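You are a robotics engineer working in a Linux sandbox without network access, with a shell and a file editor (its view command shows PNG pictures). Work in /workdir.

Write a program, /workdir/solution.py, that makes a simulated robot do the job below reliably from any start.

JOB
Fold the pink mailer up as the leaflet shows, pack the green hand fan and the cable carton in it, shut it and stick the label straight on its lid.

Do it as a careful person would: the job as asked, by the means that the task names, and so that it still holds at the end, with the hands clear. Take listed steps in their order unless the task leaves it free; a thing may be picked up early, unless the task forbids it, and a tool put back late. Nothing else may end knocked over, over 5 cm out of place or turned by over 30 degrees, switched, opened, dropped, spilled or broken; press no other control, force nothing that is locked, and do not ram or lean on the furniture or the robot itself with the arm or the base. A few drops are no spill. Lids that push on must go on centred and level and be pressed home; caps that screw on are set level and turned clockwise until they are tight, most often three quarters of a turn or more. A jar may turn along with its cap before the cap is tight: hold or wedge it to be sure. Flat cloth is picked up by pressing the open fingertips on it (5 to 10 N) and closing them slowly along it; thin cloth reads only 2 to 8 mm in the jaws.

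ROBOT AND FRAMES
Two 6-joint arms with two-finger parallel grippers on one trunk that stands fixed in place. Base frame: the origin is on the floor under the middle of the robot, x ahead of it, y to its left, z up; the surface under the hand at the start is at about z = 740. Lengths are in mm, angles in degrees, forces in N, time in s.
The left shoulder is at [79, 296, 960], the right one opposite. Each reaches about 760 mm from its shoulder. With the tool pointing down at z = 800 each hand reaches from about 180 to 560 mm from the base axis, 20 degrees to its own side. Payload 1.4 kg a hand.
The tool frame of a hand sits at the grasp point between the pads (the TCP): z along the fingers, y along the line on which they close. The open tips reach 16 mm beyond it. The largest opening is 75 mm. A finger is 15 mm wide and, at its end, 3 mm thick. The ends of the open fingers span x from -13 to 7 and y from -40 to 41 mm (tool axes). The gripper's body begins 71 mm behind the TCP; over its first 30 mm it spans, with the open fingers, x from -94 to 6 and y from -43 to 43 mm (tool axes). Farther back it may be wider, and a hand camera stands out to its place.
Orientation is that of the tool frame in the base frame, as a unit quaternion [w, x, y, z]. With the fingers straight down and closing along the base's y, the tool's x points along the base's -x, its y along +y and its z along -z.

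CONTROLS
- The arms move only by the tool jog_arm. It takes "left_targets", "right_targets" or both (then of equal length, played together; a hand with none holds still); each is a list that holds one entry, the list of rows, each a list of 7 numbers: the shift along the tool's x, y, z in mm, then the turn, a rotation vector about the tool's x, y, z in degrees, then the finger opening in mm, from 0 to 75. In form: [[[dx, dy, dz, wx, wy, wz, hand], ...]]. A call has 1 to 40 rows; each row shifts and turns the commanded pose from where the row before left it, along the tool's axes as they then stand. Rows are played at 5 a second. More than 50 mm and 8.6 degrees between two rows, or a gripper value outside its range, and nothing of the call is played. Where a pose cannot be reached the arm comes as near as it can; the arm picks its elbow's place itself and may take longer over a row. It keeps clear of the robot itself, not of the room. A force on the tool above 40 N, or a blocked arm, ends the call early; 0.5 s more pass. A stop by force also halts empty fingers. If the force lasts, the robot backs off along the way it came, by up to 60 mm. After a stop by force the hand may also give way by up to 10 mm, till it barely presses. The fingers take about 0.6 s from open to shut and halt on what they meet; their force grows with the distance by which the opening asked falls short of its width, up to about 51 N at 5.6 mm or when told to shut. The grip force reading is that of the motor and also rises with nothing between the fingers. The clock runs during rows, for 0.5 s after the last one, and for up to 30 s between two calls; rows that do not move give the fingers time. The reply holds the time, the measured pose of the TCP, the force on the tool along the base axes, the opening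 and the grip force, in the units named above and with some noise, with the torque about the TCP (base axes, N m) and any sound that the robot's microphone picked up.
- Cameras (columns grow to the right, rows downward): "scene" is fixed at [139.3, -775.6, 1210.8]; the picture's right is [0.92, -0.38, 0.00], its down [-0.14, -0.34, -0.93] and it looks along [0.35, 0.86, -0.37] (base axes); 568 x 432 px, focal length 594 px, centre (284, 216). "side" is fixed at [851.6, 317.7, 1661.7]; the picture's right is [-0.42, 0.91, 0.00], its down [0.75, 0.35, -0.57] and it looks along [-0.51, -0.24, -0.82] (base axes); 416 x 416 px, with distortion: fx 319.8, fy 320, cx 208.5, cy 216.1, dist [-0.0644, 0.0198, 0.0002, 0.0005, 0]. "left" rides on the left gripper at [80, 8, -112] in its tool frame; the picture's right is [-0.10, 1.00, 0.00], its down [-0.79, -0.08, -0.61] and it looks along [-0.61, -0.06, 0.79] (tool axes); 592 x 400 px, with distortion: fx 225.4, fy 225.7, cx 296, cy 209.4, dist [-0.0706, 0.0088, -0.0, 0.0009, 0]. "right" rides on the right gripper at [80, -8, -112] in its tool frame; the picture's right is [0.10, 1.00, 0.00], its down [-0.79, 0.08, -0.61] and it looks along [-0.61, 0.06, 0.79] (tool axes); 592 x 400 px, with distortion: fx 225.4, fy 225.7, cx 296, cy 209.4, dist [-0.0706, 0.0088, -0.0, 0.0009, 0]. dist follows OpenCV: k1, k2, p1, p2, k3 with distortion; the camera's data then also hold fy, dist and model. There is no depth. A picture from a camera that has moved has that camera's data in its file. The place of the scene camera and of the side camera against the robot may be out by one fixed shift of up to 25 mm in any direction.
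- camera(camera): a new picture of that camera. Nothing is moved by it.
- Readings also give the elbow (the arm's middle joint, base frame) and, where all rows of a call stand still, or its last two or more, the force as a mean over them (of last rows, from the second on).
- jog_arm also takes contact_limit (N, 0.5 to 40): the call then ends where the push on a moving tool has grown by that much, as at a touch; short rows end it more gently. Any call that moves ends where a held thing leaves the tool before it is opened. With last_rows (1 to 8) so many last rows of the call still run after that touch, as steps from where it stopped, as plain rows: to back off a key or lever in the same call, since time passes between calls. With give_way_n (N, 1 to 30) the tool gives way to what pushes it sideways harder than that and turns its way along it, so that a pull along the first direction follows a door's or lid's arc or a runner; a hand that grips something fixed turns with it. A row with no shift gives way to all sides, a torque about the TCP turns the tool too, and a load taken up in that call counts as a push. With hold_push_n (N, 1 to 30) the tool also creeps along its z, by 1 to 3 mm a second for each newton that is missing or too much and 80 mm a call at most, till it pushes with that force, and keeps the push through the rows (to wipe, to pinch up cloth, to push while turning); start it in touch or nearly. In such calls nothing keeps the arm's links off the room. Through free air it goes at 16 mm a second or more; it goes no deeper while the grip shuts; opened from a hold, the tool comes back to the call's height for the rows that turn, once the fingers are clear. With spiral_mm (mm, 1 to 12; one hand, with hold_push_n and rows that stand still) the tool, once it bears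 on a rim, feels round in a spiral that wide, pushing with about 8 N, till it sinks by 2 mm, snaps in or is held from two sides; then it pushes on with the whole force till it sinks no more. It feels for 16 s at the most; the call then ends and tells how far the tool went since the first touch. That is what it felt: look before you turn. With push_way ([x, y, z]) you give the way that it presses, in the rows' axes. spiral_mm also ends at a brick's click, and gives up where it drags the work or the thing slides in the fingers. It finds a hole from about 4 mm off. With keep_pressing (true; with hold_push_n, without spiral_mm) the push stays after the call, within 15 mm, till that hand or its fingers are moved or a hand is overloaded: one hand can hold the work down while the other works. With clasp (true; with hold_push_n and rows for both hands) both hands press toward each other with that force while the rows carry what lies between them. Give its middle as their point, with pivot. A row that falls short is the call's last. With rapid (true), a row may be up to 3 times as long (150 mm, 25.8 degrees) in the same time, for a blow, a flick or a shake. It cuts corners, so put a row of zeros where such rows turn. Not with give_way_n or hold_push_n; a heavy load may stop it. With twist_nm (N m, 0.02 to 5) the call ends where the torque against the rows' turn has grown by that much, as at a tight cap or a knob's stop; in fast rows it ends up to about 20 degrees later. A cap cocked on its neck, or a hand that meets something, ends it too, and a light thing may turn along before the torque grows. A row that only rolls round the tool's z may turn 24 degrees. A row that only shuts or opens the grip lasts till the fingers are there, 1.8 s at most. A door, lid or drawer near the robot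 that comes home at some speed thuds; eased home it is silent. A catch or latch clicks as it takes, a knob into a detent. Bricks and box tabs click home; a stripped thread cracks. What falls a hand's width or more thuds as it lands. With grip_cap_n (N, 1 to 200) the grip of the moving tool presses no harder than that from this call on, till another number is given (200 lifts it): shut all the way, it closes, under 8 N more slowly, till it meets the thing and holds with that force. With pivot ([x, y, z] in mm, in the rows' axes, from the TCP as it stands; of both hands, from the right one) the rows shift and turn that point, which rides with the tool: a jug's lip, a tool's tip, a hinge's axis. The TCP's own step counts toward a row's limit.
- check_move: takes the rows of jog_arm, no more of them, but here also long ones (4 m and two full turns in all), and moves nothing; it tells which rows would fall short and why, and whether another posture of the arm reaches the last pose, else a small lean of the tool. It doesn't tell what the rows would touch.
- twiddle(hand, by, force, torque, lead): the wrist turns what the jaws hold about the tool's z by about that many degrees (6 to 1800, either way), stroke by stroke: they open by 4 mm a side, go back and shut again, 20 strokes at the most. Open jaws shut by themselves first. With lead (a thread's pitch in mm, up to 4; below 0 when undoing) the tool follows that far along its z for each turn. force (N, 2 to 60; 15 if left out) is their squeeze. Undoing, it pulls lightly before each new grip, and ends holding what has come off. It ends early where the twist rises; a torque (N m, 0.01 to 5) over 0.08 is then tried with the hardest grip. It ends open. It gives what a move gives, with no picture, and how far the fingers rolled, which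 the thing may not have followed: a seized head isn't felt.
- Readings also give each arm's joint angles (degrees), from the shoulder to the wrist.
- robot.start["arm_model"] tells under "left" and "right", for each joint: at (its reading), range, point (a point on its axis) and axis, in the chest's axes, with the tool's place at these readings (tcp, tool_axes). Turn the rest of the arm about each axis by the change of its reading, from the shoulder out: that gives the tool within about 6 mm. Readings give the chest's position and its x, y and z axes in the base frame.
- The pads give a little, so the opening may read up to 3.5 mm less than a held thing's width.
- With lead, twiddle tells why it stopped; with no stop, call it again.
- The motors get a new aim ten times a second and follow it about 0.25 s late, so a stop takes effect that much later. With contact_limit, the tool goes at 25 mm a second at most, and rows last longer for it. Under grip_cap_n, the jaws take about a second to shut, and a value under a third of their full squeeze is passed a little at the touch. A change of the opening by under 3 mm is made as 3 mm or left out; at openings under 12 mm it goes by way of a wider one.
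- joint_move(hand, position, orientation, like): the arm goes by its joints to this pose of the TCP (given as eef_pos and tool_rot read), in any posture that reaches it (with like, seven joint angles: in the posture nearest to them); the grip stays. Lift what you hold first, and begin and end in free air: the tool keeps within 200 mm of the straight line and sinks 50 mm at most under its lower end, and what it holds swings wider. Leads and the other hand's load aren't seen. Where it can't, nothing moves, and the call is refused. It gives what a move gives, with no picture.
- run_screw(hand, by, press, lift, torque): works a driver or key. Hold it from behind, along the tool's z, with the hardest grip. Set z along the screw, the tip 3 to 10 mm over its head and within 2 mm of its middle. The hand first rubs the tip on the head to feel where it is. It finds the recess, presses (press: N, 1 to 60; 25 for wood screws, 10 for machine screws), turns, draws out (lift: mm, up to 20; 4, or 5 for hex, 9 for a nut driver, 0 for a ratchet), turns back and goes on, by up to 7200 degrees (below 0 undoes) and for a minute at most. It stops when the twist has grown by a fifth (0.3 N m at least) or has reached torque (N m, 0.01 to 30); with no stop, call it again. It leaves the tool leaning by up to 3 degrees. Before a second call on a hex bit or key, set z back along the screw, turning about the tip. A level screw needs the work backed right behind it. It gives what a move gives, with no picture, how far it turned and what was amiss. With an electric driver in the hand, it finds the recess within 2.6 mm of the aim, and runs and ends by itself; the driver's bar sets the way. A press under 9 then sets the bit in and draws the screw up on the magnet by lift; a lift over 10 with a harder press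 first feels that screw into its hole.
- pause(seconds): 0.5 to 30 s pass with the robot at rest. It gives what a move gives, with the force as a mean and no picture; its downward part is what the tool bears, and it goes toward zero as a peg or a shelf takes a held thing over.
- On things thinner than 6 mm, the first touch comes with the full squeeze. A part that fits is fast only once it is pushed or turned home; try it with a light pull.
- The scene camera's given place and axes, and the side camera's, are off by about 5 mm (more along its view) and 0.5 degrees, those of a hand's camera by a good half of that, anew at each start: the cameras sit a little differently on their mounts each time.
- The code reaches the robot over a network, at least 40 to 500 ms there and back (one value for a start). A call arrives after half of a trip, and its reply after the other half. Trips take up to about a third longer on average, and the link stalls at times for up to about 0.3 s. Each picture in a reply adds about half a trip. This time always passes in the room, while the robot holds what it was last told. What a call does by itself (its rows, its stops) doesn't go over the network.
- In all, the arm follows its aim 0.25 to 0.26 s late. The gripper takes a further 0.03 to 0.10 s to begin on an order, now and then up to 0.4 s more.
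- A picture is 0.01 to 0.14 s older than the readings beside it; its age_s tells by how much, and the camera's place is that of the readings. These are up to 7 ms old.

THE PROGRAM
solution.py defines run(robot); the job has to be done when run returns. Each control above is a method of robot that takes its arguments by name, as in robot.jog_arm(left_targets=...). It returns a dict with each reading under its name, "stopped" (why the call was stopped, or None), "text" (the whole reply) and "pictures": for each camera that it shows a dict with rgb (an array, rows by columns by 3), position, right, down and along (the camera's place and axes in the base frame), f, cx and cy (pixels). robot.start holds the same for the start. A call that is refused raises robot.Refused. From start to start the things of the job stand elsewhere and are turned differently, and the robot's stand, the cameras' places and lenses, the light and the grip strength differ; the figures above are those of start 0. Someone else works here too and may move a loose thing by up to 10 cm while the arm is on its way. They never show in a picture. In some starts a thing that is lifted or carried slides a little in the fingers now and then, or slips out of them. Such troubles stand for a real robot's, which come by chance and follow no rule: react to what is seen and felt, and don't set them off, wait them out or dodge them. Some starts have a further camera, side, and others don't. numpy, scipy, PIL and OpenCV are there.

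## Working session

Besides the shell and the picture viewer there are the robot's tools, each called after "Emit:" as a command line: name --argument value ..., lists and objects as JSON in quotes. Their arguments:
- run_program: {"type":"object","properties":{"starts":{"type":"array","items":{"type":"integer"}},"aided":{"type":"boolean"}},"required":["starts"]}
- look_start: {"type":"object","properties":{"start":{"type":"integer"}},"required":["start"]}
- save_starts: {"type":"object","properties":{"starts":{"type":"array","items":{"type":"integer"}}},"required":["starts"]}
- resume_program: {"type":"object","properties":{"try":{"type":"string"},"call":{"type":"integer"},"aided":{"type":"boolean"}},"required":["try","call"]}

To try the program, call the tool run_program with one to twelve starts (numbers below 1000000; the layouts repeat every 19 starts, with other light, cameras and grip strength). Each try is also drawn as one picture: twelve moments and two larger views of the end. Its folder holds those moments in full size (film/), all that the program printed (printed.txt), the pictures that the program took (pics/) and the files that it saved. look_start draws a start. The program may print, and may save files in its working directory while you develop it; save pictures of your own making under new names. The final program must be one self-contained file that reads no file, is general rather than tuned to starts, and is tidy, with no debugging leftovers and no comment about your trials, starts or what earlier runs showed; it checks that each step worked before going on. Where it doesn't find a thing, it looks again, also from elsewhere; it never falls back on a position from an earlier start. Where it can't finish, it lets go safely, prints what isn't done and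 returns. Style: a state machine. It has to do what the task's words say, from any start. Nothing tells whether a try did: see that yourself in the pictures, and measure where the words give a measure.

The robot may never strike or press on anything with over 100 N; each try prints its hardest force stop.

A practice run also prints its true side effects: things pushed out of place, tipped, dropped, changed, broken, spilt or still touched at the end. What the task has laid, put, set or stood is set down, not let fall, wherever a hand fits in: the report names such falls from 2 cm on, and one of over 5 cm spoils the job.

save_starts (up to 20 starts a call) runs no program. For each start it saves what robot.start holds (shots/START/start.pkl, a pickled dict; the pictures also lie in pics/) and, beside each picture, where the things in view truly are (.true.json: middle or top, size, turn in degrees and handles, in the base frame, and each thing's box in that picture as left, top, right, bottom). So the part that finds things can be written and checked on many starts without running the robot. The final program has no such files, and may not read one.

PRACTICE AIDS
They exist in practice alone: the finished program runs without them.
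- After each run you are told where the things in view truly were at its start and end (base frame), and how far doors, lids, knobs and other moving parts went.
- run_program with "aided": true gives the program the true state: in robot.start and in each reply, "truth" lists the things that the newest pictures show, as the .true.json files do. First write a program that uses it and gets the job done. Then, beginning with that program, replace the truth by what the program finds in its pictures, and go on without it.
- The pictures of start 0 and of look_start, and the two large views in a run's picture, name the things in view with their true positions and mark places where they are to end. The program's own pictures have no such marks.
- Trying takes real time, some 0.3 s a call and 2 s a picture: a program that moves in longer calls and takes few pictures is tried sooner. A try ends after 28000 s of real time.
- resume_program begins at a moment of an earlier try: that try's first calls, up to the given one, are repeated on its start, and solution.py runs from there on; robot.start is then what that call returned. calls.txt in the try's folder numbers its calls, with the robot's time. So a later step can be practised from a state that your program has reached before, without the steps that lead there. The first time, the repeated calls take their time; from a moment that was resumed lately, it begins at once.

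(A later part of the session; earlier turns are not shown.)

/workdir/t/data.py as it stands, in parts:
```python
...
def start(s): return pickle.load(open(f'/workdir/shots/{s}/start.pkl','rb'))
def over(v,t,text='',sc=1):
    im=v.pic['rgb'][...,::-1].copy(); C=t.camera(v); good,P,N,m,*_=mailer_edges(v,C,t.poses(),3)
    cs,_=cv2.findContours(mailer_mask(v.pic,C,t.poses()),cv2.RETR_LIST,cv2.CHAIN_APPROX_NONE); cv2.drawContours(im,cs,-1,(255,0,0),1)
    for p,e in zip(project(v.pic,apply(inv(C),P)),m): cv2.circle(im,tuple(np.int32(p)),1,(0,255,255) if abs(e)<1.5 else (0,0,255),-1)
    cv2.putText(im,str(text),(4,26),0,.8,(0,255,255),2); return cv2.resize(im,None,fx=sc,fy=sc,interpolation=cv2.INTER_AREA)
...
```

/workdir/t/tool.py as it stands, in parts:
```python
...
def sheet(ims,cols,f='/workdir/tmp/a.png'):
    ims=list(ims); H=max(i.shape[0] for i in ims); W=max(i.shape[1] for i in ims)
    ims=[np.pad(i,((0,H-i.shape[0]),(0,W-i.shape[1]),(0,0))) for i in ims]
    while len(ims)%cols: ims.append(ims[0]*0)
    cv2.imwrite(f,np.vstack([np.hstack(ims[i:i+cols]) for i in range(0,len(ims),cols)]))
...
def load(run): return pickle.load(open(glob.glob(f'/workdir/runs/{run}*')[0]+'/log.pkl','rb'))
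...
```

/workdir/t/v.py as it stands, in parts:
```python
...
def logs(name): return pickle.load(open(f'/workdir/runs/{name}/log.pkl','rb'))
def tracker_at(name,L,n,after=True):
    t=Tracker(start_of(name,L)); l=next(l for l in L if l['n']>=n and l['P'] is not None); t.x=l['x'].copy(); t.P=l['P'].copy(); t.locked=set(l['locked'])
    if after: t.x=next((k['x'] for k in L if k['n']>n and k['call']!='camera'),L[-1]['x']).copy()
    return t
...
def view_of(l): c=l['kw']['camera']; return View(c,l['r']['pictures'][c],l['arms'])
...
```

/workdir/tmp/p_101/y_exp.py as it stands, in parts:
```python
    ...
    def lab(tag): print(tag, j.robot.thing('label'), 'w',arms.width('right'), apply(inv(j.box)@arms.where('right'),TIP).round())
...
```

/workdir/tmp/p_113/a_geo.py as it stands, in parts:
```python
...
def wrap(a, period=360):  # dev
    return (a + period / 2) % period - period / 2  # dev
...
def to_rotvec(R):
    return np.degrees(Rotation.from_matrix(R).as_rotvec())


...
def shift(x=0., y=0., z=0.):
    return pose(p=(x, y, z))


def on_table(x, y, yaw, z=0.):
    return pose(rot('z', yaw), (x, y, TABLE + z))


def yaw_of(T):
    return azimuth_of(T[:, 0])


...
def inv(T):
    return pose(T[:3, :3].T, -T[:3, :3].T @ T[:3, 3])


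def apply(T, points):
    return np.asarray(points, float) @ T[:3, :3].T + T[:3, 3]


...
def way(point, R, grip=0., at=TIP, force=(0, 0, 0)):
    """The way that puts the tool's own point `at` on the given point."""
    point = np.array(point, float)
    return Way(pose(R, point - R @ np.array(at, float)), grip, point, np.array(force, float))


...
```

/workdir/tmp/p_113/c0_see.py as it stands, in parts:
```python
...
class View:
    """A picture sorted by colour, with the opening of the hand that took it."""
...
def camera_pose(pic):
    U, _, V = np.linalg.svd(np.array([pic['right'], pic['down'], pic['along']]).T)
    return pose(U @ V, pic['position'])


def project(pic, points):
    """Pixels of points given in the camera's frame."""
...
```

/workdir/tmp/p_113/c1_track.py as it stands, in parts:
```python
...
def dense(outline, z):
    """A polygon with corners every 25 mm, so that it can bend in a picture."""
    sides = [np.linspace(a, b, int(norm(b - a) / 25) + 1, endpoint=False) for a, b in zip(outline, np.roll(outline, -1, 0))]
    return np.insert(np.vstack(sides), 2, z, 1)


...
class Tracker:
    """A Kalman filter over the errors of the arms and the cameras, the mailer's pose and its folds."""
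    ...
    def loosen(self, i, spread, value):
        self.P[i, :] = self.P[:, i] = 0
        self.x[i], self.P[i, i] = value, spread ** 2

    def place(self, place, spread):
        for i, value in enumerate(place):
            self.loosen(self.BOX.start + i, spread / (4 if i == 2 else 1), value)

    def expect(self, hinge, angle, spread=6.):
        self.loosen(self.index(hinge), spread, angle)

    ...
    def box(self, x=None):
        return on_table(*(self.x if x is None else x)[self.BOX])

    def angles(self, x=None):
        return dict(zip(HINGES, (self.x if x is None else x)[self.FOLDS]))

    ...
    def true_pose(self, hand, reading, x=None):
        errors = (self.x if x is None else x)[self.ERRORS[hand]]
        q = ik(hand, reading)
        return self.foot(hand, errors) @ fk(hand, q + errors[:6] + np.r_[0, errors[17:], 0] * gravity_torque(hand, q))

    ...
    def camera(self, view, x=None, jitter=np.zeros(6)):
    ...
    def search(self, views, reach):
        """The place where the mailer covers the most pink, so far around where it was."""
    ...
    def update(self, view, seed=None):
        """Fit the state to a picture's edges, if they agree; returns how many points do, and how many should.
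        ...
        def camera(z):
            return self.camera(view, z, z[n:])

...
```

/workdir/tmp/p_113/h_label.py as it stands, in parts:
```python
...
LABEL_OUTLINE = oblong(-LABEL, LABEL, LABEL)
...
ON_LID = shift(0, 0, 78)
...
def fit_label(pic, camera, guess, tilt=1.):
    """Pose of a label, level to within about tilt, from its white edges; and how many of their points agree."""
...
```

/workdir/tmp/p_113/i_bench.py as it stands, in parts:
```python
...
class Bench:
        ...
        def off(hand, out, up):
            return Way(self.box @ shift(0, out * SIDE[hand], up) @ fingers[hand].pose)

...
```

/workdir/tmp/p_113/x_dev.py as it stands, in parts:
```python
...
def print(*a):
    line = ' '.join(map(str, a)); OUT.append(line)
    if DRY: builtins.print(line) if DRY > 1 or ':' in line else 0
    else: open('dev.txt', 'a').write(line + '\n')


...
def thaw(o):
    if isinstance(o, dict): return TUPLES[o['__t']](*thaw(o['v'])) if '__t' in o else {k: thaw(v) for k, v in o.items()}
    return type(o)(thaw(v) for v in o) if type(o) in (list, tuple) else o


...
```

```bash
cd /workdir; sed -n '608,645p' runs/113_start160/calls.txt | cut -c1-260; cat runs/113_start160/pics/616_left.json; cat p/x_dev.py | head -150; cat b.sh f.sh
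```

```text
608 869.6 s jog_arm
609 869.7 s camera
610 870.1 s check_move
611 871.8 s jog_arm
612 872.0 s check_move
613 880.6 s jog_arm
614 880.8 s check_move
615 889.4 s jog_arm
616 889.5 s check_move
617 898.0 s jog_arm
618 898.1 s check_move
619 899.8 s jog_arm
620 899.9 s camera
621 900.2 s check_move
622 903.8 s jog_arm
623 904.2 s check_move
624 906.6 s jog_arm
625 906.8 s check_move
626 909.2 s jog_arm
627 909.3 s check_move
628 911.0 s jog_arm
629 911.1 s check_move
630 912.8 s jog_arm
631 912.9 s check_move
632 914.2 s jog_arm
633 914.3 s check_move
634 915.5 s jog_arm
635 915.7 s camera
636 915.9 s camera
637 916.1 s camera
638 916.4 s camera
639 917.8 s check_move
640 919.1 s jog_arm
641 919.2 s check_move
642 923.0 s jog_arm
643 923.1 s camera
644 923.5 s check_move
645 925.2 s jog_arm
{"position": [424.1, 119.0, 1017.0], "right": [0.9669, -0.2363, 0.0962], "down": [-0.2298, -0.6423, 0.7312], "along": [-0.1109, -0.7291, -0.6753], "f": 225.4, "cx": 296.0, "cy": 209.4, "fy": 225.7, "dist": [-0.0706, 0.0088, -0.0, 0.0009, 0], "model": "radial", "age_s": 0.043}
# ================================================================ development only
import pickle, glob, os, traceback, builtins, sys, time
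np.set_printoptions(suppress=True, precision=1, linewidth=200)
SHORT = {h: (h[0].upper() + {'front ear': 'fe', 'back ear': 'be'}.get(h.split(' ', 1)[1], h.split()[-1][:3]) if ' ' in h else h) for h in HINGES}
LONG = {v: k for k, v in SHORT.items()}
DRY = False; EXP = None; RESUME = False; STOP = None; GUARD = True; PEEK = True
OUT = []
def print(*a):
    line = ' '.join(map(str, a)); OUT.append(line)
    if DRY: builtins.print(line) if DRY > 1 or ':' in line else 0
    else: open('dev.txt', 'a').write(line + '\n')


def truth_of(reply):
    out = {}
    for t in reply.get('truth', []):
        n = t['name'].replace('pink mailer ', '')
        for a, b in ((' wall top', ' top'), (' lid wing', ' wing'), (' wall', ''), (' flap', ''), ('pink mailer', 'box'), ('green hand ', ''), ('cable ', '')):
            n = n.replace(a, b)
        out[n] = t
    return out


class Spy:
    def __init__(s, robot):
        s.robot, s.start, s.Refused, s.n, s.log, s.ang, s.seen, s.tbox, s.things, s.job, s.state = robot, robot.start, robot.Refused, 0, [], dict(FLAT), {}, None, {}, None, ''
        s.checks = 0; s.note(robot.start)

    def note(s, r):
        tr = truth_of(r); s.things.update(tr); s.seen.update({k: s.n for k in tr})
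        s.ang = {k: tr[k]['now'] if k in tr and 'now' in tr[k] else s.ang[k] for k in HINGES}
        if 'box' in tr: s.tbox = [*tr['box']['centre'], wrap(tr['box']['yaw'] + 90), tr['box']['tilt']]

    def fresh(s, k): return s.seen.get(k, -9) >= s.n - 4

    def thing(s, n):
        if n not in s.things: return ''
        t = s.things[n]; B = on_table(*np.array(s.tbox)[[0, 1, 3]]); return f"{n}{'' if s.fresh(n) else '?'}{apply(inv(B), t['centre']).round()} yaw{wrap(t['yaw'] - s.tbox[3]):.0f} tilt{t['tilt']}"

    def __getattr__(s, name):
        def call(**kw):
            j = s.job
            if s.log: s.log[-1]['aim'] = dict(j.arms.aim)
            r = getattr(s.robot, name)(**kw)
            if name == 'check_move':
                s.checks += 1
                if 'every row' not in r['text'] or 'click' in r['text']: print('  NOTE check', s.n, r['text'][:230])
                return r
            s.n += 1; s.note(r)
            ex = [x for x in r['text'].split('\n') if x and not x.startswith(('left_', 'right_', 'time', 'chest', 'stops so', 'left joints', 'right joints'))]
            if ex and name != 'camera': print('  NOTE', s.n, ex)
            f = sys._getframe(1); stack = []
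            while f and f.f_code.co_name not in ('work', 'attempt'): stack.append(f.f_code.co_name); f = f.f_back
            if not DRY: s.log.append(dict(n=s.n, number=s.n + s.checks, call=name, kw=kw, r=r, ang=s.ang, seen={k for k in s.seen if s.seen[k] == s.n}, tbox=s.tbox, x=j.tracker.x.copy(), P=j.tracker.P.copy() if name == 'camera' else None,
                              locked=set(j.tracker.locked), aim=dict(j.arms.aim), arms={k: v for k, v in j.arms.reply.items() if k != 'pictures'}, stack=stack[::-1], things=dict(s.things),
                              job=freeze(copy.deepcopy({k: getattr(j, k) for k in ('holding', 'things', 'carried', 'expected', 'otherwise', 'feeder', 'pinch')}))))
            return r
        return call


class Dev(Job):
    def report(s, tag, names=None):
        spy, A = s.robot, s.tracker.angles(); names = names or [k for k in HINGES if k not in s.tracker.locked and max(abs(spy.ang[k]), abs(A[k])) > 3]
        if spy.tbox is None: return print(f'#{spy.n} {tag}', s.tracker.x[Tracker.BOX], *[f'{SHORT[k]}={A[k]:.0f}' for k in names])
        tb = np.array(spy.tbox)[[0, 1, 3]]
        print(f'#{spy.n} {tag}', *[f"{SHORT[k]}={A[k]:.0f}/{spy.ang[k]:.0f}{'' if spy.fresh(k) else '?'}" for k in names], f"box{tb.round()} err{s.tracker.x[Tracker.BOX] - tb}" + (f' TILT{spy.tbox[4]}' if spy.tbox[4] > 1 else '') + '?' * (not spy.fresh('box')))

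    def agrees(s, views):
        fits = [s.tracker.update(v) for v in views]; a, d = sum(fits)
        if any(x < .7 * y for x, y in fits) or a < 40: print('  weak', s.robot.n, *[f'{v.name[:2]}{x}/{y}' for v, (x, y) in zip(views, fits)])
        return a > max(.6 * d, 20)

    def check(s, hand):
        expected = s.expected
        s.robot.log and s.robot.log[-1].update(expected=expected)
        try: super().check(hand)
        finally:
            s.report('check', list(expected)); spy = s.robot
            for k in HINGES:
                if spy.tbox and spy.fresh(k) and k not in s.tracker.locked and abs(spy.ang[k] - s.angle(k)) > 8:
                    print(f'  VISION {SHORT[k]} {s.angle(k):.0f} is {spy.ang[k]:.0f}')
                    if GUARD: s.tracker.expect(k, spy.ang[k], 3)

    def put(s, T, height):
        name = s.carried[0]; super().put(T, height)
        if not DRY: print('  put', s.robot.thing(name), s.robot.things.get(name, {}).get('centre'))

    def in_box(s, name):
        r = super().in_box(name); print('  ', s.robot.thing(name)); return r

    def recover(s):
        print('  at', s.robot.n, s.robot.log[-1]['stack'] if s.robot.log else '', 'w', s.arms.width('left'), s.arms.width('right'))
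        if PEEK and not DRY: [s.view(c) for c in (*s.fixed, *HANDS)]
        s.report('trouble'); super().recover(); s.report('recovered')


def wrapped(name):
    def state(s):
        spy = s.robot; spy.state = name
        if not DRY:
            plain = lambda o: {k: ({a: b for a, b in v.items() if a != 'pictures'} if k == 'reply' else v) for k, v in o.__dict__.items() if k not in ('robot', 'tracker', 'arms')}
            d = dict(state=name, job=plain(s), tracker=plain(s.tracker), arms=plain(s.arms), spy={k: getattr(spy, k) for k in ('n', 'ang', 'tbox', 'things', 'seen')})
            SNAPS[spy.n] = freeze(copy.deepcopy(d)); SNAPS[spy.n]['key'] = key_of(s.arms.reply)
        s.report(f'== {name} t={s.arms.reply["time_s"]:.0f}')
        if name == STOP: return 'done'
        return getattr(Job, name)(s)
    return state
for _name in STATES: setattr(Dev, _name, wrapped(_name))
SNAPS = {}
def key_of(r): return [*np.round(r['left_eef_pos'], 1), *np.round(r['right_eef_pos'], 1)]


TUPLES = {c.__name__: c for c in (Way, Block, Pinch)}
def freeze(o):
    if type(o).__name__ in TUPLES: return {'__t': type(o).__name__, 'v': freeze(list(o))}
    if isinstance(o, dict): return {k: freeze(v) for k, v in o.items()}
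    return type(o)(freeze(v) for v in o) if type(o) in (list, tuple) else o
def thaw(o):
    if isinstance(o, dict): return TUPLES[o['__t']](*thaw(o['v'])) if '__t' in o else {k: thaw(v) for k, v in o.items()}
    return type(o)(thaw(v) for v in o) if type(o) in (list, tuple) else o


def run(robot):
    spy = Spy(robot); state = STATES[0]
    if RESUME:
        r = robot.start; key = np.array([*r['left_eef_pos'], *r['right_eef_pos']] if 'left_eef_pos' in r else next(iter(r['pictures'].values()))['position'])
        cands = {f: pickle.load(open(f, 'rb')) for f in glob.glob('/workdir/tmp/snaps/*.pkl')}
        f = min(cands, key=lambda f: norm(cands[f]['key'] - key) if len(cands[f]['key']) == len(key) else 1e9); print('from', f, round(norm(cands[f]['key'] - key), 2))
        d = thaw(cands[f]); state = d['state']; spy.origin = f.split('/')[-1][:-4]
        j = Dev.__new__(Dev); j.robot = spy; j.tracker = Tracker.__new__(Tracker); j.arms = Arms.__new__(Arms); j.arms.robot, j.arms.tracker = spy, j.tracker
        j.otherwise = []; j.__dict__.update(d['job']); j.tracker.__dict__.update(d['tracker']); j.arms.__dict__.update(d['arms']); spy.__dict__.update(d['spy'])
        j.holding = {h: w and next(v for k, v in globals().items() if k.startswith('HOLD_') and norm(v.point - w.point) < 12) for h, w in j.holding.items()}
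    else: j = Dev(spy)
    spy.job = j
    try: state = EXP(j) if EXP else work(j, state)
    except Exception: print('CRASH:', traceback.format_exc()[-900:])
    finally:
        j.report('end'); print(*[spy.thing(n) for n in ('fan', 'carton', 'label')])
        builtins.print(state, spy.state, f't={j.arms.reply["time_s"]:.0f}', sum(':' in l and 'NOTE' not in l for l in OUT), 'troubles')
        if not DRY: pickle.dump(spy.log, open('log.pkl', 'wb')); pickle.dump(SNAPS, open('snaps.pkl', 'wb'))
    return j


def show(j, h, tag, hs=('out', 'top', 'inn', 'fe', 'be')):
    spy, r = j.robot, j.arms.reply; W = inv(j.box) @ j.arms.where(h); c = h[0].upper(); tb = spy.tbox
    print(f'{spy.n} {tag:8}', *[f"{k}={spy.ang[LONG.get(c + k) or LONG[k]]:.0f}" + '?' * (spy.seen[LONG.get(c + k) or LONG[k]] < spy.n) for k in hs], f"tip{apply(W, TIP).round().astype(int)} w{r[h + '_width']:.1f} F{np.round(r[h + '_ft_force']).astype(int)} box{tb[0]:.0f},{tb[1]:.0f},{tb[3]:.0f}", f'tilt{tb[4]}' * (tb[4] > 1), j.arms.clicks or '')
# usage: sh b.sh 'python lines (RESUME=True; STOP="pack"; GUARD=False; def EXP(j): ...)' ; t/prep.py makes the snapshots
cd /workdir; if [ -f "$1" ]; then cp "$1" p/y_exp.py; else printf '\n%s\n' "$1" > p/y_exp.py; fi; cat p/[a-y]*_*.py > solution.py; python3 -c "exec(open('solution.py').read())"
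cd /workdir; cat p/[a-k]*_*.py | grep -v '# dev$' > solution.py; python3 - <<'P'
import ast,re
s=open('solution.py').read(); exec(s,{'__name__':'x'}); t=ast.parse(s)
names=[n.name for n in ast.walk(t) if isinstance(n,(ast.FunctionDef,ast.ClassDef))]+[x.id for n in ast.walk(t) if isinstance(n,ast.Assign) for tg in n.targets for x in ast.walk(tg) if isinstance(x,ast.Name)]+[a.asname or a.name for n in t.body if isinstance(n,(ast.Import,ast.ImportFrom)) for a in n.names]
print('unused:',sorted({n for n in names if len(re.findall(r'\b'+n+r'\b',s))<2}))
for f in ast.walk(t):
    if isinstance(f,ast.FunctionDef):
        st={x.id for x in ast.walk(f) if isinstance(x,ast.Name) and isinstance(x.ctx,ast.Store)}|{a.arg for a in f.args.args}; ld={x.id for x in ast.walk(f) if isinstance(x,ast.Name) and isinstance(x.ctx,ast.Load)}
        if st-ld-{'_','self'}: print(f.name,st-ld-{'_','self'})
print(len(s.split('\n')),'lines; longest',max(map(len,s.split('\n'))),'; prints',s.count('print('),'; dev' ,'dev' in s,'truth' in s,'open(' in s.replace('ears_open(',''))
P
```

```bash
cd /workdir; grep -h "label held\|label on lid\|^grip\|^label\? \?\[" runs/111_*/dev.txt | cut -c1-150 | head -70; cat t/v.py; sed -n 1,75p p/i_bench.py
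```

```text
grip (32, 0, 1) [374.9 127.8] -1
label held 59 [-6.2 -2.7 -7. ] [ 2.2 32.3  0.1]
label on lid 64 [ 4.1  1.5 -1.3] [ 0.1 -2.3 -0.9]
grip (38, 0, 1) [384.2 114.2] -3
label held 60 [-2.9  0.1 -6.9] [ 1.2 32.9  0.2]
label on lid 64 [ 4.8  0.7 -0.8] [-0.  -1.3 -0.7]
grip (32, 6, -1) [401.  90.] 20
label held 59 [-6.1 -6.6 -7.9] [-0.3 31.9  0.7]
label on lid 64 [ 2.6 -0.5 -1.8] [-0.  -2.1 -0.2]
grip (32, 0, 1) [378.8  36.7] 0
label held 60 [ -4.    0.3 -10.3] [ 1.9 25.8  0.6]
label on lid 64 [1.4 3.  0.6] [-0.  -1.2 -0.8]
grip (32, -12, 1) [381.2   4.4] -1
label held 59 [ -5.2  -9.4 -10. ] [ 1.7 28.3  0.9]
label on lid 64 [ 3.9  2.2 -0.8] [ 0.1 -1.2 -0.2]
grip (32, 6, -1) [401.  70.] 20
label held 60 [-0.6 -4.1 -5.8] [-0.1 31.9  1.6]
label on lid 64 [3.8 0.1 2.7] [ 0.2  0.8 -0.4]
grip (32, 0, -1) [371.  10.] 20
label held 59 [ 3.1 -6.5 -8.7] [ 0.4 28.9 -0.8]
label on lid 64 [ 1.9 -0.9 -1.8] [ 0.1 -1.8 -0. ]
grip (32, 0, 1) [376.6  36.4] -1
label held 59 [-7.6 -1.7 -7.9] [ 1.9 31.1  0.5]
label on lid 64 [ 3.4  3.6 -1.2] [ 0.1 -2.1 -0.8]
grip (32, 0, 1) [379.1   5. ] 0
label held 59 [ -7.1   0.5 -10.4] [ 1.5 27.9  0.5]
label on lid 64 [ 3.9  0.3 -1.5] [-0.  -1.9 -1. ]
grip (38, -12, 1) [375.3  46.2] -1
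label held 58 [-7.9  0.4 -8.7] [ 1.7 30.7  0.4]
label on lid 64 [ 4.   1.1 -0.9] [ 0.1 -2.  -1.2]
grip (32, 12, 1) [369.2 128.1] 0
label held 60 [ -4.7   1.8 -10.3] [ 1.6 28.2  0.2]
label on lid 64 [ 2.9  0.9 -1.7] [ 0.  -2.  -0.8]
grip (32, 0, 1) [376.7 126.1] 0
label held 59 [-3.8 -2.1 -6.7] [ 2.2 32.5  0.5]
label on lid 64 [ 1.5  2.5 -1.4] [ 0.1 -2.1 -0.7]
"usage: v.py run_start n1,n2,... [cols] [scale] [m]: logged pictures with the tracker's overlay"
from data import *
def logs(name): return pickle.load(open(f'/workdir/runs/{name}/log.pkl','rb'))
def tracker_at(name,L,n,after=True):
    t=Tracker(start_of(name,L)); l=next(l for l in L if l['n']>=n and l['P'] is not None); t.x=l['x'].copy(); t.P=l['P'].copy(); t.locked=set(l['locked'])
    if after: t.x=next((k['x'] for k in L if k['n']>n and k['call']!='camera'),L[-1]['x']).copy()
    return t
def start_of(name,L):
    st={'pictures':{}}
    for h in HANDS:
        l=next((l for l in L if l['call']=='camera' and l['kw']['camera']==h),None)
        if l is None: s0=start(0); st['pictures'][h]=s0['pictures'][h]; st.update({k:v for k,v in s0.items() if k.startswith(h)}); continue
        st['pictures'][h]=l['r']['pictures'][h]; st.update({k:v for k,v in l['arms'].items() if k.startswith(h)})
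    return st
def view_of(l): c=l['kw']['camera']; return View(c,l['r']['pictures'][c],l['arms'])
if __name__=='__main__':
    name=sys.argv[1].replace(':','_start'); L=logs(name); ims=[]; sc=float(sys.argv[4]) if len(sys.argv)>4 else 1
    for n in eval('[%s]'%sys.argv[2]):
        l=next(l for l in L if l['n']>=n and l['call']=='camera'); v=view_of(l); t=tracker_at(name,L,l['n'])
        mode=sys.argv[5] if len(sys.argv)>5 else 'o'
        if 'o' in mode: ims.append(over(v,t,f"{l['n']} {v.name}",sc))
        if 'r' in mode: im=cv2.resize(v.pic['rgb'][...,::-1].copy(),None,fx=sc,fy=sc,interpolation=cv2.INTER_AREA); cv2.putText(im,f"{l['n']} {v.name}",(4,20),0,.6,(0,255,255),2); ims.append(im)
        if 'm' in mode: ims.append(cv2.resize(masks(v),None,fx=sc,fy=sc))
    sheet(ims,int(sys.argv[3]) if len(sys.argv)>3 else 2)

# ---------------------------------------------------------------- what all the steps share

def sided(hand, w):
    return w if hand == 'left' else w.mirrored()


class Bench:
    """The robot at its table: what it knows of the things there, and its common moves."""

    def __init__(self, robot):
        self.robot = robot
        self.tracker = Tracker(robot.start)
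        self.arms = Arms(robot, self.tracker)
        self.fixed = [name for name in robot.start['pictures'] if name not in HANDS]
        self.holding = dict.fromkeys(HANDS)
        self.things = {}
        self.feeder = None
        self.expected, self.otherwise = {}, []

    @property
    def box(self):
        return self.tracker.box()

    def angle(self, hinge):
        return self.tracker.angles()[hinge]

    def surroundings(self, but=None):
        feeder = [block(EYE, (150, -700, TABLE), (1000, 700, TABLE + 80))] if self.feeder is None else feeder_blocks(self.feeder)
        return FURNITURE + feeder + [b for name, T in self.things.items() if name != but for b in GOODS[name].blocks(T)]

    def obstacles(self):
        return self.surroundings() + mailer_blocks(self.box, self.tracker.angles())

    def ease(self, hand, ways, blocks):
        """The least room, in degrees to a joint's end or in mm to the blocks, along ways in the room."""
        Q = np.array([ik(hand, w.pose) for w in ways])
        room = joint_margin(Q).min()
        if room < 0:
            return room - 100
        gaps = clearances(*arm_balls(hand, Q, max(w.grip for w in ways)), blocks)
        gaps[:, 0] += 20
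        gaps[:, 1:len(FURNITURE)] -= 12
        return min(room, gaps.min())

    # ------------------------------------------------------------ looking

    def view(self, name):
        return View(name, self.robot.camera(camera=name)['pictures'][name], self.arms.reply)

    def views(self, hand):
        """Pictures of the fixed cameras, of the other hand if it is free, and last of this one."""
        return [self.view(name) for name in self.fixed + [OTHER[hand]] * (self.holding[OTHER[hand]] is None) + [hand]]

    def agrees(self, views):
        agreeing, due = sum(self.tracker.update(view) for view in views)
        return agreeing > max(.6 * due, 20)

    def look(self, hand, views=None):
        """Measure the mailer against a hand; raises Trouble if it is no longer where it was."""
        before = self.box
        self.tracker.drift()
        if not self.agrees(views or [self.view(hand)]):
            self.find_mailer(views or self.views(hand), 120)
        if distance(before, self.box) > 16 or abs(yaw_of(inv(before) @ self.box)) > 8:
            raise Trouble('the mailer has moved')

    def find_mailer(self, views, reach):
        """Fit the mailer where it was, or where it covers the most pink if its edges agree better there."""
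        tracker, moved = self.tracker, copy.deepcopy(self.tracker)
        moved.place(moved.search(views, reach), 8)
        here, there = (sum(t.update(view) for view in views)[0] for t in (tracker, moved))
        print('  find', here, there, moved.x[Tracker.BOX] - tracker.x[Tracker.BOX])  # dev
        if there > 1.1 * here:
            tracker.x, tracker.P = moved.x, moved.P
```

```bash
cd /workdir; sed -n 75,223p p/i_bench.py; cat p/e_arms.py
```

```text
            tracker.x, tracker.P = moved.x, moved.P

    def check(self, hand):
        """Measure the folds that have been worked on: they may be anywhere up to their expected angles, or stand otherwise."""
        views, before = self.views(hand), self.tracker.angles()
        if self.otherwise:
            self.expected = self.tracker.choose(views, [self.expected, *self.otherwise, {h: before[h] for h in self.expected}])
            before = {**before, **self.expected}
        for hinge, angle in self.expected.items():
            self.tracker.expect(hinge, angle)
        trial = copy.deepcopy(self.tracker)
        trial.drift()
        for view in views:
            trial.update(view)
        for hinge, angle in self.expected.items():
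            self.tracker.expect(hinge, trial.scan(views, hinge, min(before[hinge], angle) - 9, max(before[hinge], angle) + 16))
        self.look(hand, views)
        self.expected, self.otherwise = {}, []

    def require(self, hinge, least):
        if self.angle(hinge) < least:
            self.expected = {hinge: self.angle(hinge)}
            raise Trouble(f'the {hinge} fold stands at {self.angle(hinge):.0f} degrees')

    def locate(self, name, views=()):
        """Find the label or one of the goods, from more and more places."""
        hand = 'right' if name == 'label' else 'left'
        views = list(views) or self.views(hand)
        for w in [None] + LOOKOUTS:
            if w:
                self.arms.travel(hand, sided(hand, w), self.obstacles())
                views = views[-3:] + [self.view(hand)]
            found = find_label(self.tracker, views) if name == 'label' else find_goods(self.tracker, views, name)
            if found is not None:
                return found
        raise Trouble(f'the {name} is not to be seen')

    # ------------------------------------------------------------ moving about the mailer

    def placed(self, hand, w):
        """A way of the left hand in the mailer's frame, as it is for this hand in the room."""
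        return sided(hand, w).moved(self.box)

    def goto(self, hand, w):
        self.arms.travel(hand, self.placed(hand, w), self.obstacles())

    def approach(self, hand, w):
        self.goto(hand, w)
        self.look(hand)

    def do(self, hand, ways, step=12., **options):
        self.arms.follow({hand: [self.placed(hand, w) for w in ways]}, step, **options)

    def steer(self, hand, ways):
        """Go through ways one by one, each led by as much as the loaded arm has lagged before."""
        lead = np.zeros(3)
        for w in ways:
            w = self.placed(hand, w)
            self.arms.follow({hand: [w.moved(shift(*lead))]}, 8)
            lag = apply(w.pose, TIP) - apply(self.arms.where(hand), TIP)
            lead = np.clip(lead + .7 * lag, -25, 25)
        return lead

    def lag(self, hand):
        """How far the fingertips have stayed behind their command."""
        return norm(apply(self.arms.aim[hand], TIP) - apply(self.arms.reading(hand), TIP))

    def hold(self, hand, w):
        """Press the mailer down; a way with open fingers first shuts them on a wall."""
        if self.holding[hand] is w:
            return
        self.let_go(hand)
        self.approach(hand, Way(shift(z=62 if w.grip else 25) @ w.pose, w.grip))
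        self.holding[hand] = w
        if w.grip:
            self.do(hand, [Way(shift(z=50) @ w.pose, w.grip), Way(w.pose, w.grip)] + [Way(w.pose)] * 7 + [w.gripping(0)], 10, grip_cap_n=30)
            if self.arms.width(hand) < 1:
                raise Trouble(f'the {hand} hand has missed the wall')
        else:
            self.do(hand, [Way(shift(z=-1) @ w.pose), w], 10)

    def let_go(self, hand):
        held, self.holding[hand] = self.holding[hand], None
        if held is not None:
            here = Way(self.arms.where(hand))
            wide = here.gripping(max(held.grip - 4, 0))
            ways = [here, wide, wide, wide, wide.moved(shift(z=65))] if held.grip else [here, here.moved(shift(z=30))]
            self.arms.follow({hand: ways}, grip_cap_n=200)

    def step_aside(self, *hands):
        for hand in hands:
            self.let_go(hand)
        for hand in hands:
            self.goto(hand, ASIDE)

    def bring(self, goal, slack=9.):
        """Have the mailer lie at this pose."""
        for _ in range(4):
            off = inv(goal) @ self.box
            if max(abs(off[0, 3]), abs(off[1, 3]) / 2, 2 * abs(yaw_of(off))) < slack:
                return
            self.drag(goal)
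        raise Trouble('the mailer will not slide into place')

    def edge_spots(self, hand):
        """Where a fingertip can press sideways against the mailer."""
        if f'{hand} outer' in self.tracker.locked:
            return [(0, 115), (30, 115), (-30, 115)]
        poses = panel_poses(EYE, self.tracker.angles())
        return [(X, Y) for panel, spots in EDGE_SPOTS.items() for X, Y in spots
                if apply(poses[f'{hand} {panel}'], (X, Y * SIDE[hand], 0))[2] < 7]

    def drag(self, goal):
        """Slide the mailer toward a pose, clamped between two fingertips that face each other."""
        def best(hand, spot):
            options = [sided(hand, at_edge(spot, camera, 3.5)) for camera in (180, 205, 230, 255, 155)]
            path = [blend(self.box, goal, t) for t in np.linspace(0, 1, 5)]
            return max(((min(15, self.ease(hand, [w.moved(T) for T in path], self.surroundings())), w) for w in options),
                       key=lambda option: option[0])

        pairs = [(best('left', a), best('right', b)) for a in self.edge_spots('left') for b in self.edge_spots('right') if a[0] == b[0]]
        print('ease', [[round(e) for e, _ in p] for p in pairs])  # dev
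        if not pairs:
            raise Trouble('the mailer offers no edges to slide it by')
        fingers = {h: w for h, (_, w) in zip(HANDS, max(pairs, key=lambda pair: min(pair[0][0], pair[1][0])))}

        def off(hand, out, up):
            return Way(self.box @ shift(0, out * SIDE[hand], up) @ fingers[hand].pose)

        for hand in HANDS:
            self.let_go(hand)
        for hand in HANDS:
            self.arms.travel(hand, off(hand, 10, 30), self.obstacles())
            self.look(hand)
        path = [blend(self.box, goal, t) for t in np.linspace(0, 1, 7)]
        self.arms.follow({h: [off(h, 9, 8), off(h, 8, -3), w.moved(path[0])] for h, w in fingers.items()}, 8)
        self.arms.follow({h: [w.moved(T) for T in path] for h, w in fingers.items()}, 12)
        self.tracker.place((*goal[:2, 3], yaw_of(goal)), 7)
        lead = dict.fromkeys(HANDS, np.zeros(3))
        for _ in range(4):
            lags = [(goal @ w.pose - self.arms.where(h))[:2, 3] for h, w in fingers.items()]
            lags = [np.array([lag[0], np.mean(lags, 0)[1], 0]) for lag in lags]
            if max(map(norm, lags)) < 4:
                break
            lead = {h: lead[h] + lag for h, lag in zip(HANDS, lags)}
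            self.arms.follow({h: [w.moved(shift(*lead[h]) @ goal)] for h, w in fingers.items()}, 6)
        here = {h: Way(self.arms.where(h)) for h in HANDS}
        self.arms.follow({h: [w.moved(shift(0, 8 * SIDE[h], up)) for up in (0, 35)] for h, w in here.items()})
        self.find_mailer(self.views('left'), 40)

# ---------------------------------------------------------------- motion

ARM_GUARD = 25.


def within_reach(hand, T):
    """The pose, if need be leaned back toward the shoulder about the fingertips."""
    tip = apply(T, TIP)
    axis = rot('z', azimuth_of(tip - shoulder(hand)))[:, 1]
    leaned = (shift(*tip) @ pose(from_rotvec(-deg * axis)) @ shift(*-tip) @ T for deg in range(13))
    return next((U for U in leaned if joint_margin(ik(hand, U)) > 2), T)


class Arms:
    """Moves the hands through true poses, by way of the tracker's model of the arms' errors."""

    def __init__(self, robot, tracker):
        self.robot, self.tracker = robot, tracker
        self.reply = robot.start
        self.aim = {h: read_pose(self.reply, h) for h in HANDS}
        self.grip = {h: float(np.clip(self.reply[h + '_width'], 0, 75)) for h in HANDS}
        self.load = dict.fromkeys(HANDS, NO_LOAD)
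        self.clicks = 0

    def reading(self, hand):
        return read_pose(self.reply, hand)

    def where(self, hand):
        return self.tracker.true_pose(hand, self.reading(hand))

    def width(self, hand):
        return self.reply[hand + '_width']

    def balls(self, hand):
        return arm_balls(hand, ik(hand, self.where(hand)), self.grip[hand], self.load[hand])

    def aim_for(self, hand, w):
        """The command that gives the way's pose, led beyond it so that the soft joints exert its force."""
        T = within_reach(hand, self.tracker.command(hand, w.pose))
        if not w.force.any():
            return T
        q = ik(hand, T)
        point = apply(T @ inv(w.pose), w.point)
        torque = np.array([axis @ np.cross(point - origin, w.force) for origin, axis, _ in chain(hand, q)])
        return fk(hand, np.clip(q + np.degrees(torque / 1000 / JOINT_STIFFNESS), *JOINT_RANGE.T))

    def rows(self, aims, step=15., turn=5.):
        """Rows of at most so much that lead one hand or both through lists of (aim, opening)."""
        aims = {h: [(self.aim[h], 0)] + aims[h] for h in aims}
        rows = {h: [] for h in aims}
        for legs in zip(*[zip(a, a[1:]) for a in aims.values()]):
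            moves = [inv(A) @ B for (A, _), (B, _) in legs]
            n = int(max(max(norm(D[:3, 3]) / step, norm(to_rotvec(D[:3, :3])) / turn) for D in moves)) + 1
            for hand, ((A, _), (B, grip)) in zip(aims, legs):
                rows[hand] += [(blend(A, B, (i + 1) / n), grip) for i in range(n)]
        return rows

    def follow(self, ways, step=15., turn=5., **options):
        """Straight moves through the ways of one hand or both."""
        self.play(self.rows({h: [(self.aim_for(h, w), w.grip) for w in ways[h]] for h in ways}, step, turn), **options)

    def travel(self, hand, w, blocks, step=40.):
        """Go to a way on a path that keeps clear of the blocks and of the other arm."""
        centres, radii = self.balls(OTHER[hand])

        def gaps(Q):
            return clearances(*arm_balls(hand, Q, w.grip, self.load[hand]), blocks, (centres, radii + ARM_GUARD))

        end = self.aim_for(hand, Way(w.pose))
        if joint_margin(ik(hand, end)) < 0:
            raise Trouble(f'the {hand} arm cannot reach that far')
        start, goal = (ik(hand, self.tracker.true_pose(hand, T)) for T in (self.aim[hand], end))
        if gaps(goal)[0, -1] < -ARM_GUARD:
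            raise Trouble(f'the {OTHER[hand]} arm is in the way')
        path = [ik(hand, self.tracker.command(hand, fk(hand, q))) for q in find_path(hand, start, goal, gaps)]
        rows = [(self.aim[hand], w.grip)] * 2 if w.grip < self.grip[hand] - 5 else []
        for a, b in zip(path, path[1:]):
            fine = [fk(hand, q) for q in np.linspace(a, b, 11)]
            moves = [inv(A) @ B for A, B in zip(fine, fine[1:])]
            n = int(10 * max(max(norm(D[:3, 3]) / step, norm(to_rotvec(D[:3, :3])) * 5 / step) for D in moves)) + 1
            rows += [(fk(hand, q), w.grip) for q in [*np.linspace(a, b, n + 1)[1:], b]]
        self.play({hand: rows + rows[-1:]})

    def targets(self, rows):
        """The rows as the robot takes them: each is a step from the one before."""
        def step(A, B, grip):
            D = inv(A) @ B
            return [*map(float, D[:3, 3]), *map(float, to_rotvec(D[:3, :3])), float(grip)]
        return {h + '_targets': [[step(A, B, grip) for (A, _), (B, grip) in zip([(self.aim[h], 0), *rows[h]], rows[h])]] for h in rows}

    def playable(self, rows):
        """The rows, but those that come too near the robot's body moved forward; raises Trouble if some still fall short."""
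        for _ in range(5):
            text = self.robot.check_move(**self.targets(rows))['text']
            self.clicks += text.count('click')
            short = re.search(r'(left|right) hand would fall short: row (\d+)', text)
            if not short:
                return rows
            hand, row = short[1], int(short[2]) - 1
            if hand not in rows or "robot's body" not in text:
                break
            gaps = clearances(*arm_balls(hand, [ik(hand, T) for T, _ in rows[hand]], 40), FURNITURE[1:]).min(1)
            steps = np.clip(gaps[row] + 6 - gaps, 0, 16)
            rows = {**rows, hand: [(shift(x=step) @ T, grip) for step, (T, grip) in zip(steps, rows[hand])]}
        raise Trouble(f'the move cannot be made: {text}')

    def play(self, rows, **options):
        """Send (aim, opening) rows; raises Trouble if the robot ends them early."""
        while all(rows.values()):
            part = self.playable({h: rows[h][:40] for h in rows})
            self.reply = self.robot.jog_arm(**self.targets(part), **options)
            self.clicks += self.reply['text'].count('click')
            stop = self.reply['stopped'] or self.reply['text'] * ('out of reach' in self.reply['text'])
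            last = re.search(r'row (\d+)', stop)
            done = int(last[1]) if last else 40
            for hand in part:
                self.aim[hand], self.grip[hand] = part[hand][:done][-1]
            if self.reply['stopped']:
                meant, self.aim = self.aim, {h: self.reading(h) for h in HANDS}
                if 'held thing left' not in stop or any(len(self.load[h]) for h in rows):
                    raise Trouble(f'the move was stopped: {stop}')
                self.play(self.rows({h: [(meant[h], self.grip[h])] for h in HANDS}))
            elif stop:
                raise Trouble('the move has fallen short')
            rows = {h: rows[h][done:] for h in rows}
```

```bash
cd /workdir; cat t/data.py | head -40; cat > t/lab.py <<'E'
from v import *
import json
from PIL import Image
def pic_of(run,n):
    d=json.load(open(f'/workdir/runs/{run}/pics/{n}.json')); d['rgb']=np.array(Image.open(f'/workdir/runs/{run}/pics/{n}.png').convert('RGB')); return d
L=logs('111_start'+sys.argv[1]); 
l=[l for l in L if l['call']=='camera' and 'lay_label' in l['stack']][0]
t0=tracker_at('111_start'+sys.argv[1],L,l['n']); print(t0.angles(), t0.x[Tracker.BOX], camera_pose(l['r']['pictures']['left']))
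pickle.dump((t0.x,t0.locked),open('/workdir/tmp/closed.pkl','wb'))
E
ls runs | grep 111_; sh b.sh 'GUARD=False'; cd t; python3 lab.py 136; cd ..; sh f.sh
```

```text
from tool import *
CHAIN=[('030',0,20),('038',21,44),('045',45,71),('048',72,106),('064',107,120),('067',121,146),('076',147,203),('077',204,225),('079',226,275),('083',276,334),('090',335,400)]
def chain_logs():
    out=[]
    for r,a,b in CHAIN:
        for l in load(r):
            if a<=l['n']<=b: l['run']=r; out.append(l)
    return out
def hand_pics(L):
    return [l for l in L if l['call']=='camera' and l['kw']['camera'] in HANDS]
if __name__=='__main__':
    L=chain_logs(); H=hand_pics(L); print(len(H)); ims=[]
    for l in H:
        if l['n']<335 and l['P'] is not None:
            im=l['r']['pictures'][l['kw']['camera']]['rgb'][...,::-1].copy(); cv2.putText(im,str(l['n'])+l['kw']['camera'][0],(4,30),0,1.1,(0,255,255),3); ims.append(cv2.resize(im,None,fx=.33,fy=.33,interpolation=cv2.INTER_AREA))
    print(len(ims)); sheet(ims[:88],8)
import json
def truth(s):
    out={}
    for f in glob.glob(f'/workdir/shots/{s}/pics/*.true.json'):
        d=json.load(open(f))
        for t in (d if isinstance(d,list) else d['things']): out[t['name']]=t
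    return out
def start(s): return pickle.load(open(f'/workdir/shots/{s}/start.pkl','rb'))
def over(v,t,text='',sc=1):
    im=v.pic['rgb'][...,::-1].copy(); C=t.camera(v); good,P,N,m,*_=mailer_edges(v,C,t.poses(),3)
    cs,_=cv2.findContours(mailer_mask(v.pic,C,t.poses()),cv2.RETR_LIST,cv2.CHAIN_APPROX_NONE); cv2.drawContours(im,cs,-1,(255,0,0),1)
    for p,e in zip(project(v.pic,apply(inv(C),P)),m): cv2.circle(im,tuple(np.int32(p)),1,(0,255,255) if abs(e)<1.5 else (0,0,255),-1)
    cv2.putText(im,str(text),(4,26),0,.8,(0,255,255),2); return cv2.resize(im,None,fx=sc,fy=sc,interpolation=cv2.INTER_AREA)
def masks(v):
    m=np.zeros_like(v.pic['rgb'])
    for mask,c in ((v.table,(0,70,0)),(v.fan,(0,255,0)),(v.teal,(255,255,0)),(v.white,(255,255,255)),(v.pink,(200,100,255))): m[mask]=c
    return m
111_start133
111_start134
111_start136
111_start137
111_start139
111_start142
111_start144
111_start147
111_start148
111_start149
111_start150
111_start151
{'front': np.float64(88.86559579595973), 'back': np.float64(90.69377659746625), 'lid': np.float64(87.25188752561846), 'tuck': np.float64(88.473814155457), 'left front ear': np.float64(89.99537082589669), 'left back ear': np.float64(89.99056559208239), 'left wing': np.float64(92.0), 'left outer': np.float64(89.12037990829444), 'left top': np.float64(88.855623317363), 'left inner': np.float64(90.95122351031317), 'right front ear': np.float64(89.75286907088834), 'right back ear': np.float64(88.12923507509073), 'right wing': np.float64(92.0), 'right outer': np.float64(89.28248769237155), 'right top': np.float64(88.41072859524577), 'right inner': np.float64(90.8374050682408)} [399.5  89.8  15.7] [[   1.    -0.2    0.1  423.6]
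 [  -0.    -0.6   -0.8  161.1]
 [   0.2    0.7   -0.6 1018.8]
 [   0.     0.     0.     1. ]]
unused: ['run']
2259 lines; longest 143 ; prints 8 ; dev False False False
```

```bash
cd /workdir; sh b.sh 'GUARD=False'; cat > t/lab.py <<'E'
from v import *
import json
from PIL import Image
def pic_of(run,n):
    d=json.load(open(f'/workdir/runs/{run}/pics/{n}.json')); d['rgb']=np.array(Image.open(f'/workdir/runs/{run}/pics/{n}.png').convert('RGB')); return d
X,LOCK=pickle.load(open('/workdir/tmp/closed.pkl','rb'))
def calib(pic):
    v=View('side',pic,{}); t=Tracker(start(0)); t.x[Tracker.FOLDS]=X[Tracker.FOLDS]; t.expect('lid',89.5,.5); t.locked=set(LOCK)
    C=camera_pose(pic)
    for i in range(48,51): t.loosen(i,2.5,0)
    best=None
    for yaw in (0,20):
        t.place((400,60,yaw),30); p=t.search([v],80); u=copy.deepcopy(t); u.place(p,8)
        for _ in range(3):
            f=u.update(v); 
            for i in range(48,51): u.loosen(i,2.5,u.x[i])
            for i in range(51,54): u.loosen(i,10,u.x[i])
        if best is None or f[0]>best[0][0]: best=f,u
    return v,best[1],best[0]
def draw(im,pic,C,T,col):
    P=project(pic,apply(inv(C)@T,dense(LABEL_OUTLINE,0))); cv2.polylines(im,[np.int32(P*2*8)],True,col,1,cv2.LINE_AA,3)
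if __name__=='__main__':
    ims=[]
    for run,n,held in (('113_start160','616_left',1),('113_start160','650_left',0),('113_start180','637_left',1),('113_start180','751_left',0)):
        pic=pic_of(run,n); v,t,f=calib(pic); C=t.camera(v); im=over(v,t,n,1); im=cv2.resize(im,None,fx=2,fy=2)
        guess=t.box()@ON_LID@shift(z=35*held); draw(im,pic,C,guess,(0,200,0))
        T,a=fit_label(pic,C,guess,6 if held else 1); draw(im,pic,C,T,(0,0,255)); off=inv(guess)@T
        print(run,n,f,t.x[Tracker.BOX],a,off[:3,3],to_rotvec(off[:3,:3]),yaw_of(off)); ims.append(im[:520,:900])
    sheet(ims,2)
E
cd t; python3 lab.py; cd ..; sh f.sh
```

```text
113_start160 616_left [ 95 129] [375.   42.6   0.8] 43 [-9.3 -3.4  4.8] [-9.2 -8.   6. ] 6.65803075657903
113_start160 650_left [133 146] [375.   42.5   1. ] 64 [ 2.5 -2.8 -5.9] [-0.5 -1.3 -6.3] -6.333223206620791
113_start180 637_left [21 28] [379.7 240.1  -2.1] 0 [0. 0. 0.] [0. 0. 0.] 1.2993565492847654e-16
113_start180 751_left [ 98 139] [375.6  83.   -5. ] 47 [-12.   -3.3  -1.9] [ 0.7 -0.4 -1.1] -1.0579899187591113
unused: ['run']
2259 lines; longest 143 ; prints 8 ; dev False False False
```

View /workdir/tmp/a.png

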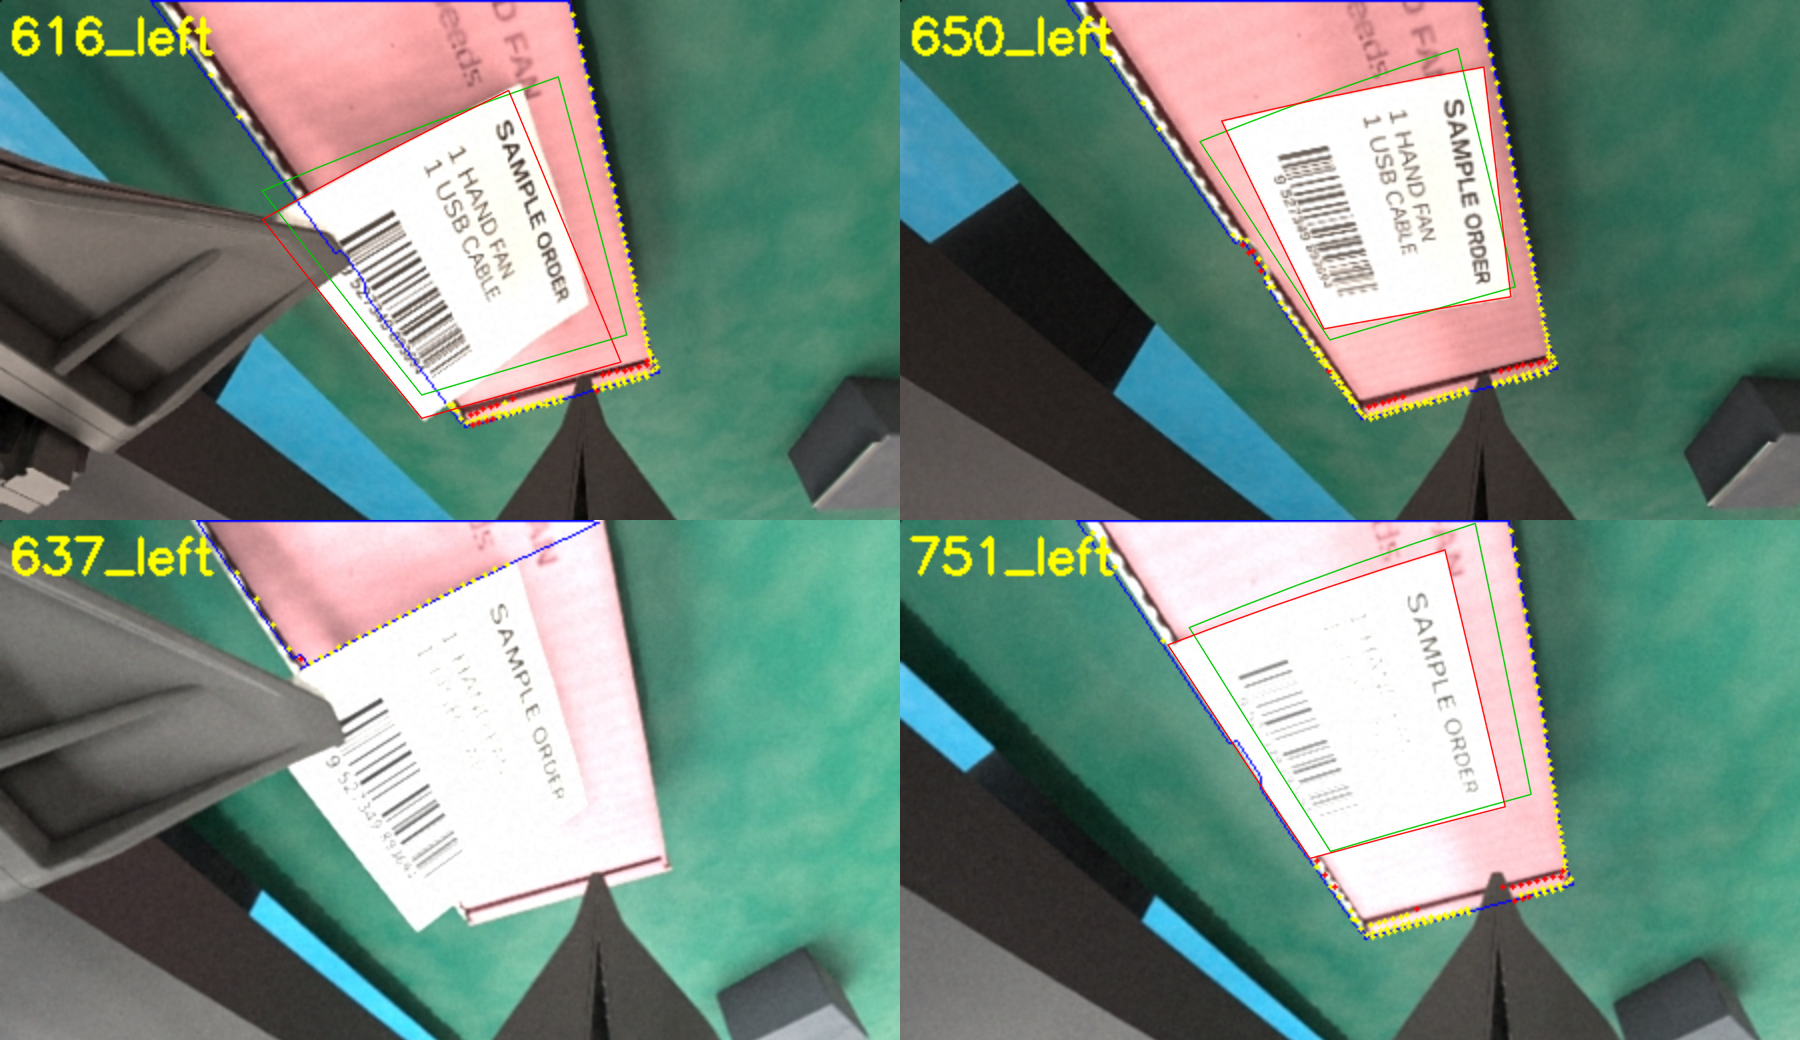

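```bash
cd /workdir; sh b.sh 'GUARD=False'; cat > t/lab2.py <<'E'
from v import *
import os
D=[]
for f in sorted(glob.glob('/workdir/runs/1[01]*_start*/log.pkl')):
    name=f.split('/')[-2]
    if name[:3] not in ('103','104','105','111'): continue
    L=logs(name)
    for l in L:
        if l['call']=='camera' and l['stack'] and l['stack'][-2:] in (['lay_label','view'],['press_label','view']):
            t=tracker_at(name,L,l['n']); v=view_of(l); kind=l['stack'][-2]
            if kind=='lay_label':
                p=thaw(l['job'])['pinch']
                if p is None: continue
                G=t.true_pose('right',l['aim']['right'])@inv(p.way().pose)
            else: G=t.box()@ON_LID; p=None
            th=L[-1]['things']; lab=th.get('label'); tb=L[-1]['tbox']
            fin=None
            if lab and tb: fin=(*apply(inv(on_table(*np.array(tb)[[0,1,3]])),lab['centre']),wrap(lab['yaw']-tb[3]+90))
            D.append(dict(name=name,kind=kind,pic=v.pic,C=t.camera(v),G=G,pinch=p and tuple(p),fin=fin,box=t.box()))
    print(name,len(D),flush=True)
pickle.dump(D,open('/workdir/tmp/labels.pkl','wb'))
E
cd t; time python3 lab2.py | tail -50 | tr '\n' ' '; cd ..; sh f.sh
```

```text
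unused: ['run']
2259 lines; longest 143 ; prints 8 ; dev False False False
Traceback (most recent call last):
  File "/workdir/t/lab2.py", line 12, in <module>
    p=thaw(l['job'])['pinch']
      ^^^^
NameError: name 'thaw' is not defined

real	0m0.807s
user	0m0.939s
sys	0m0.063s
```

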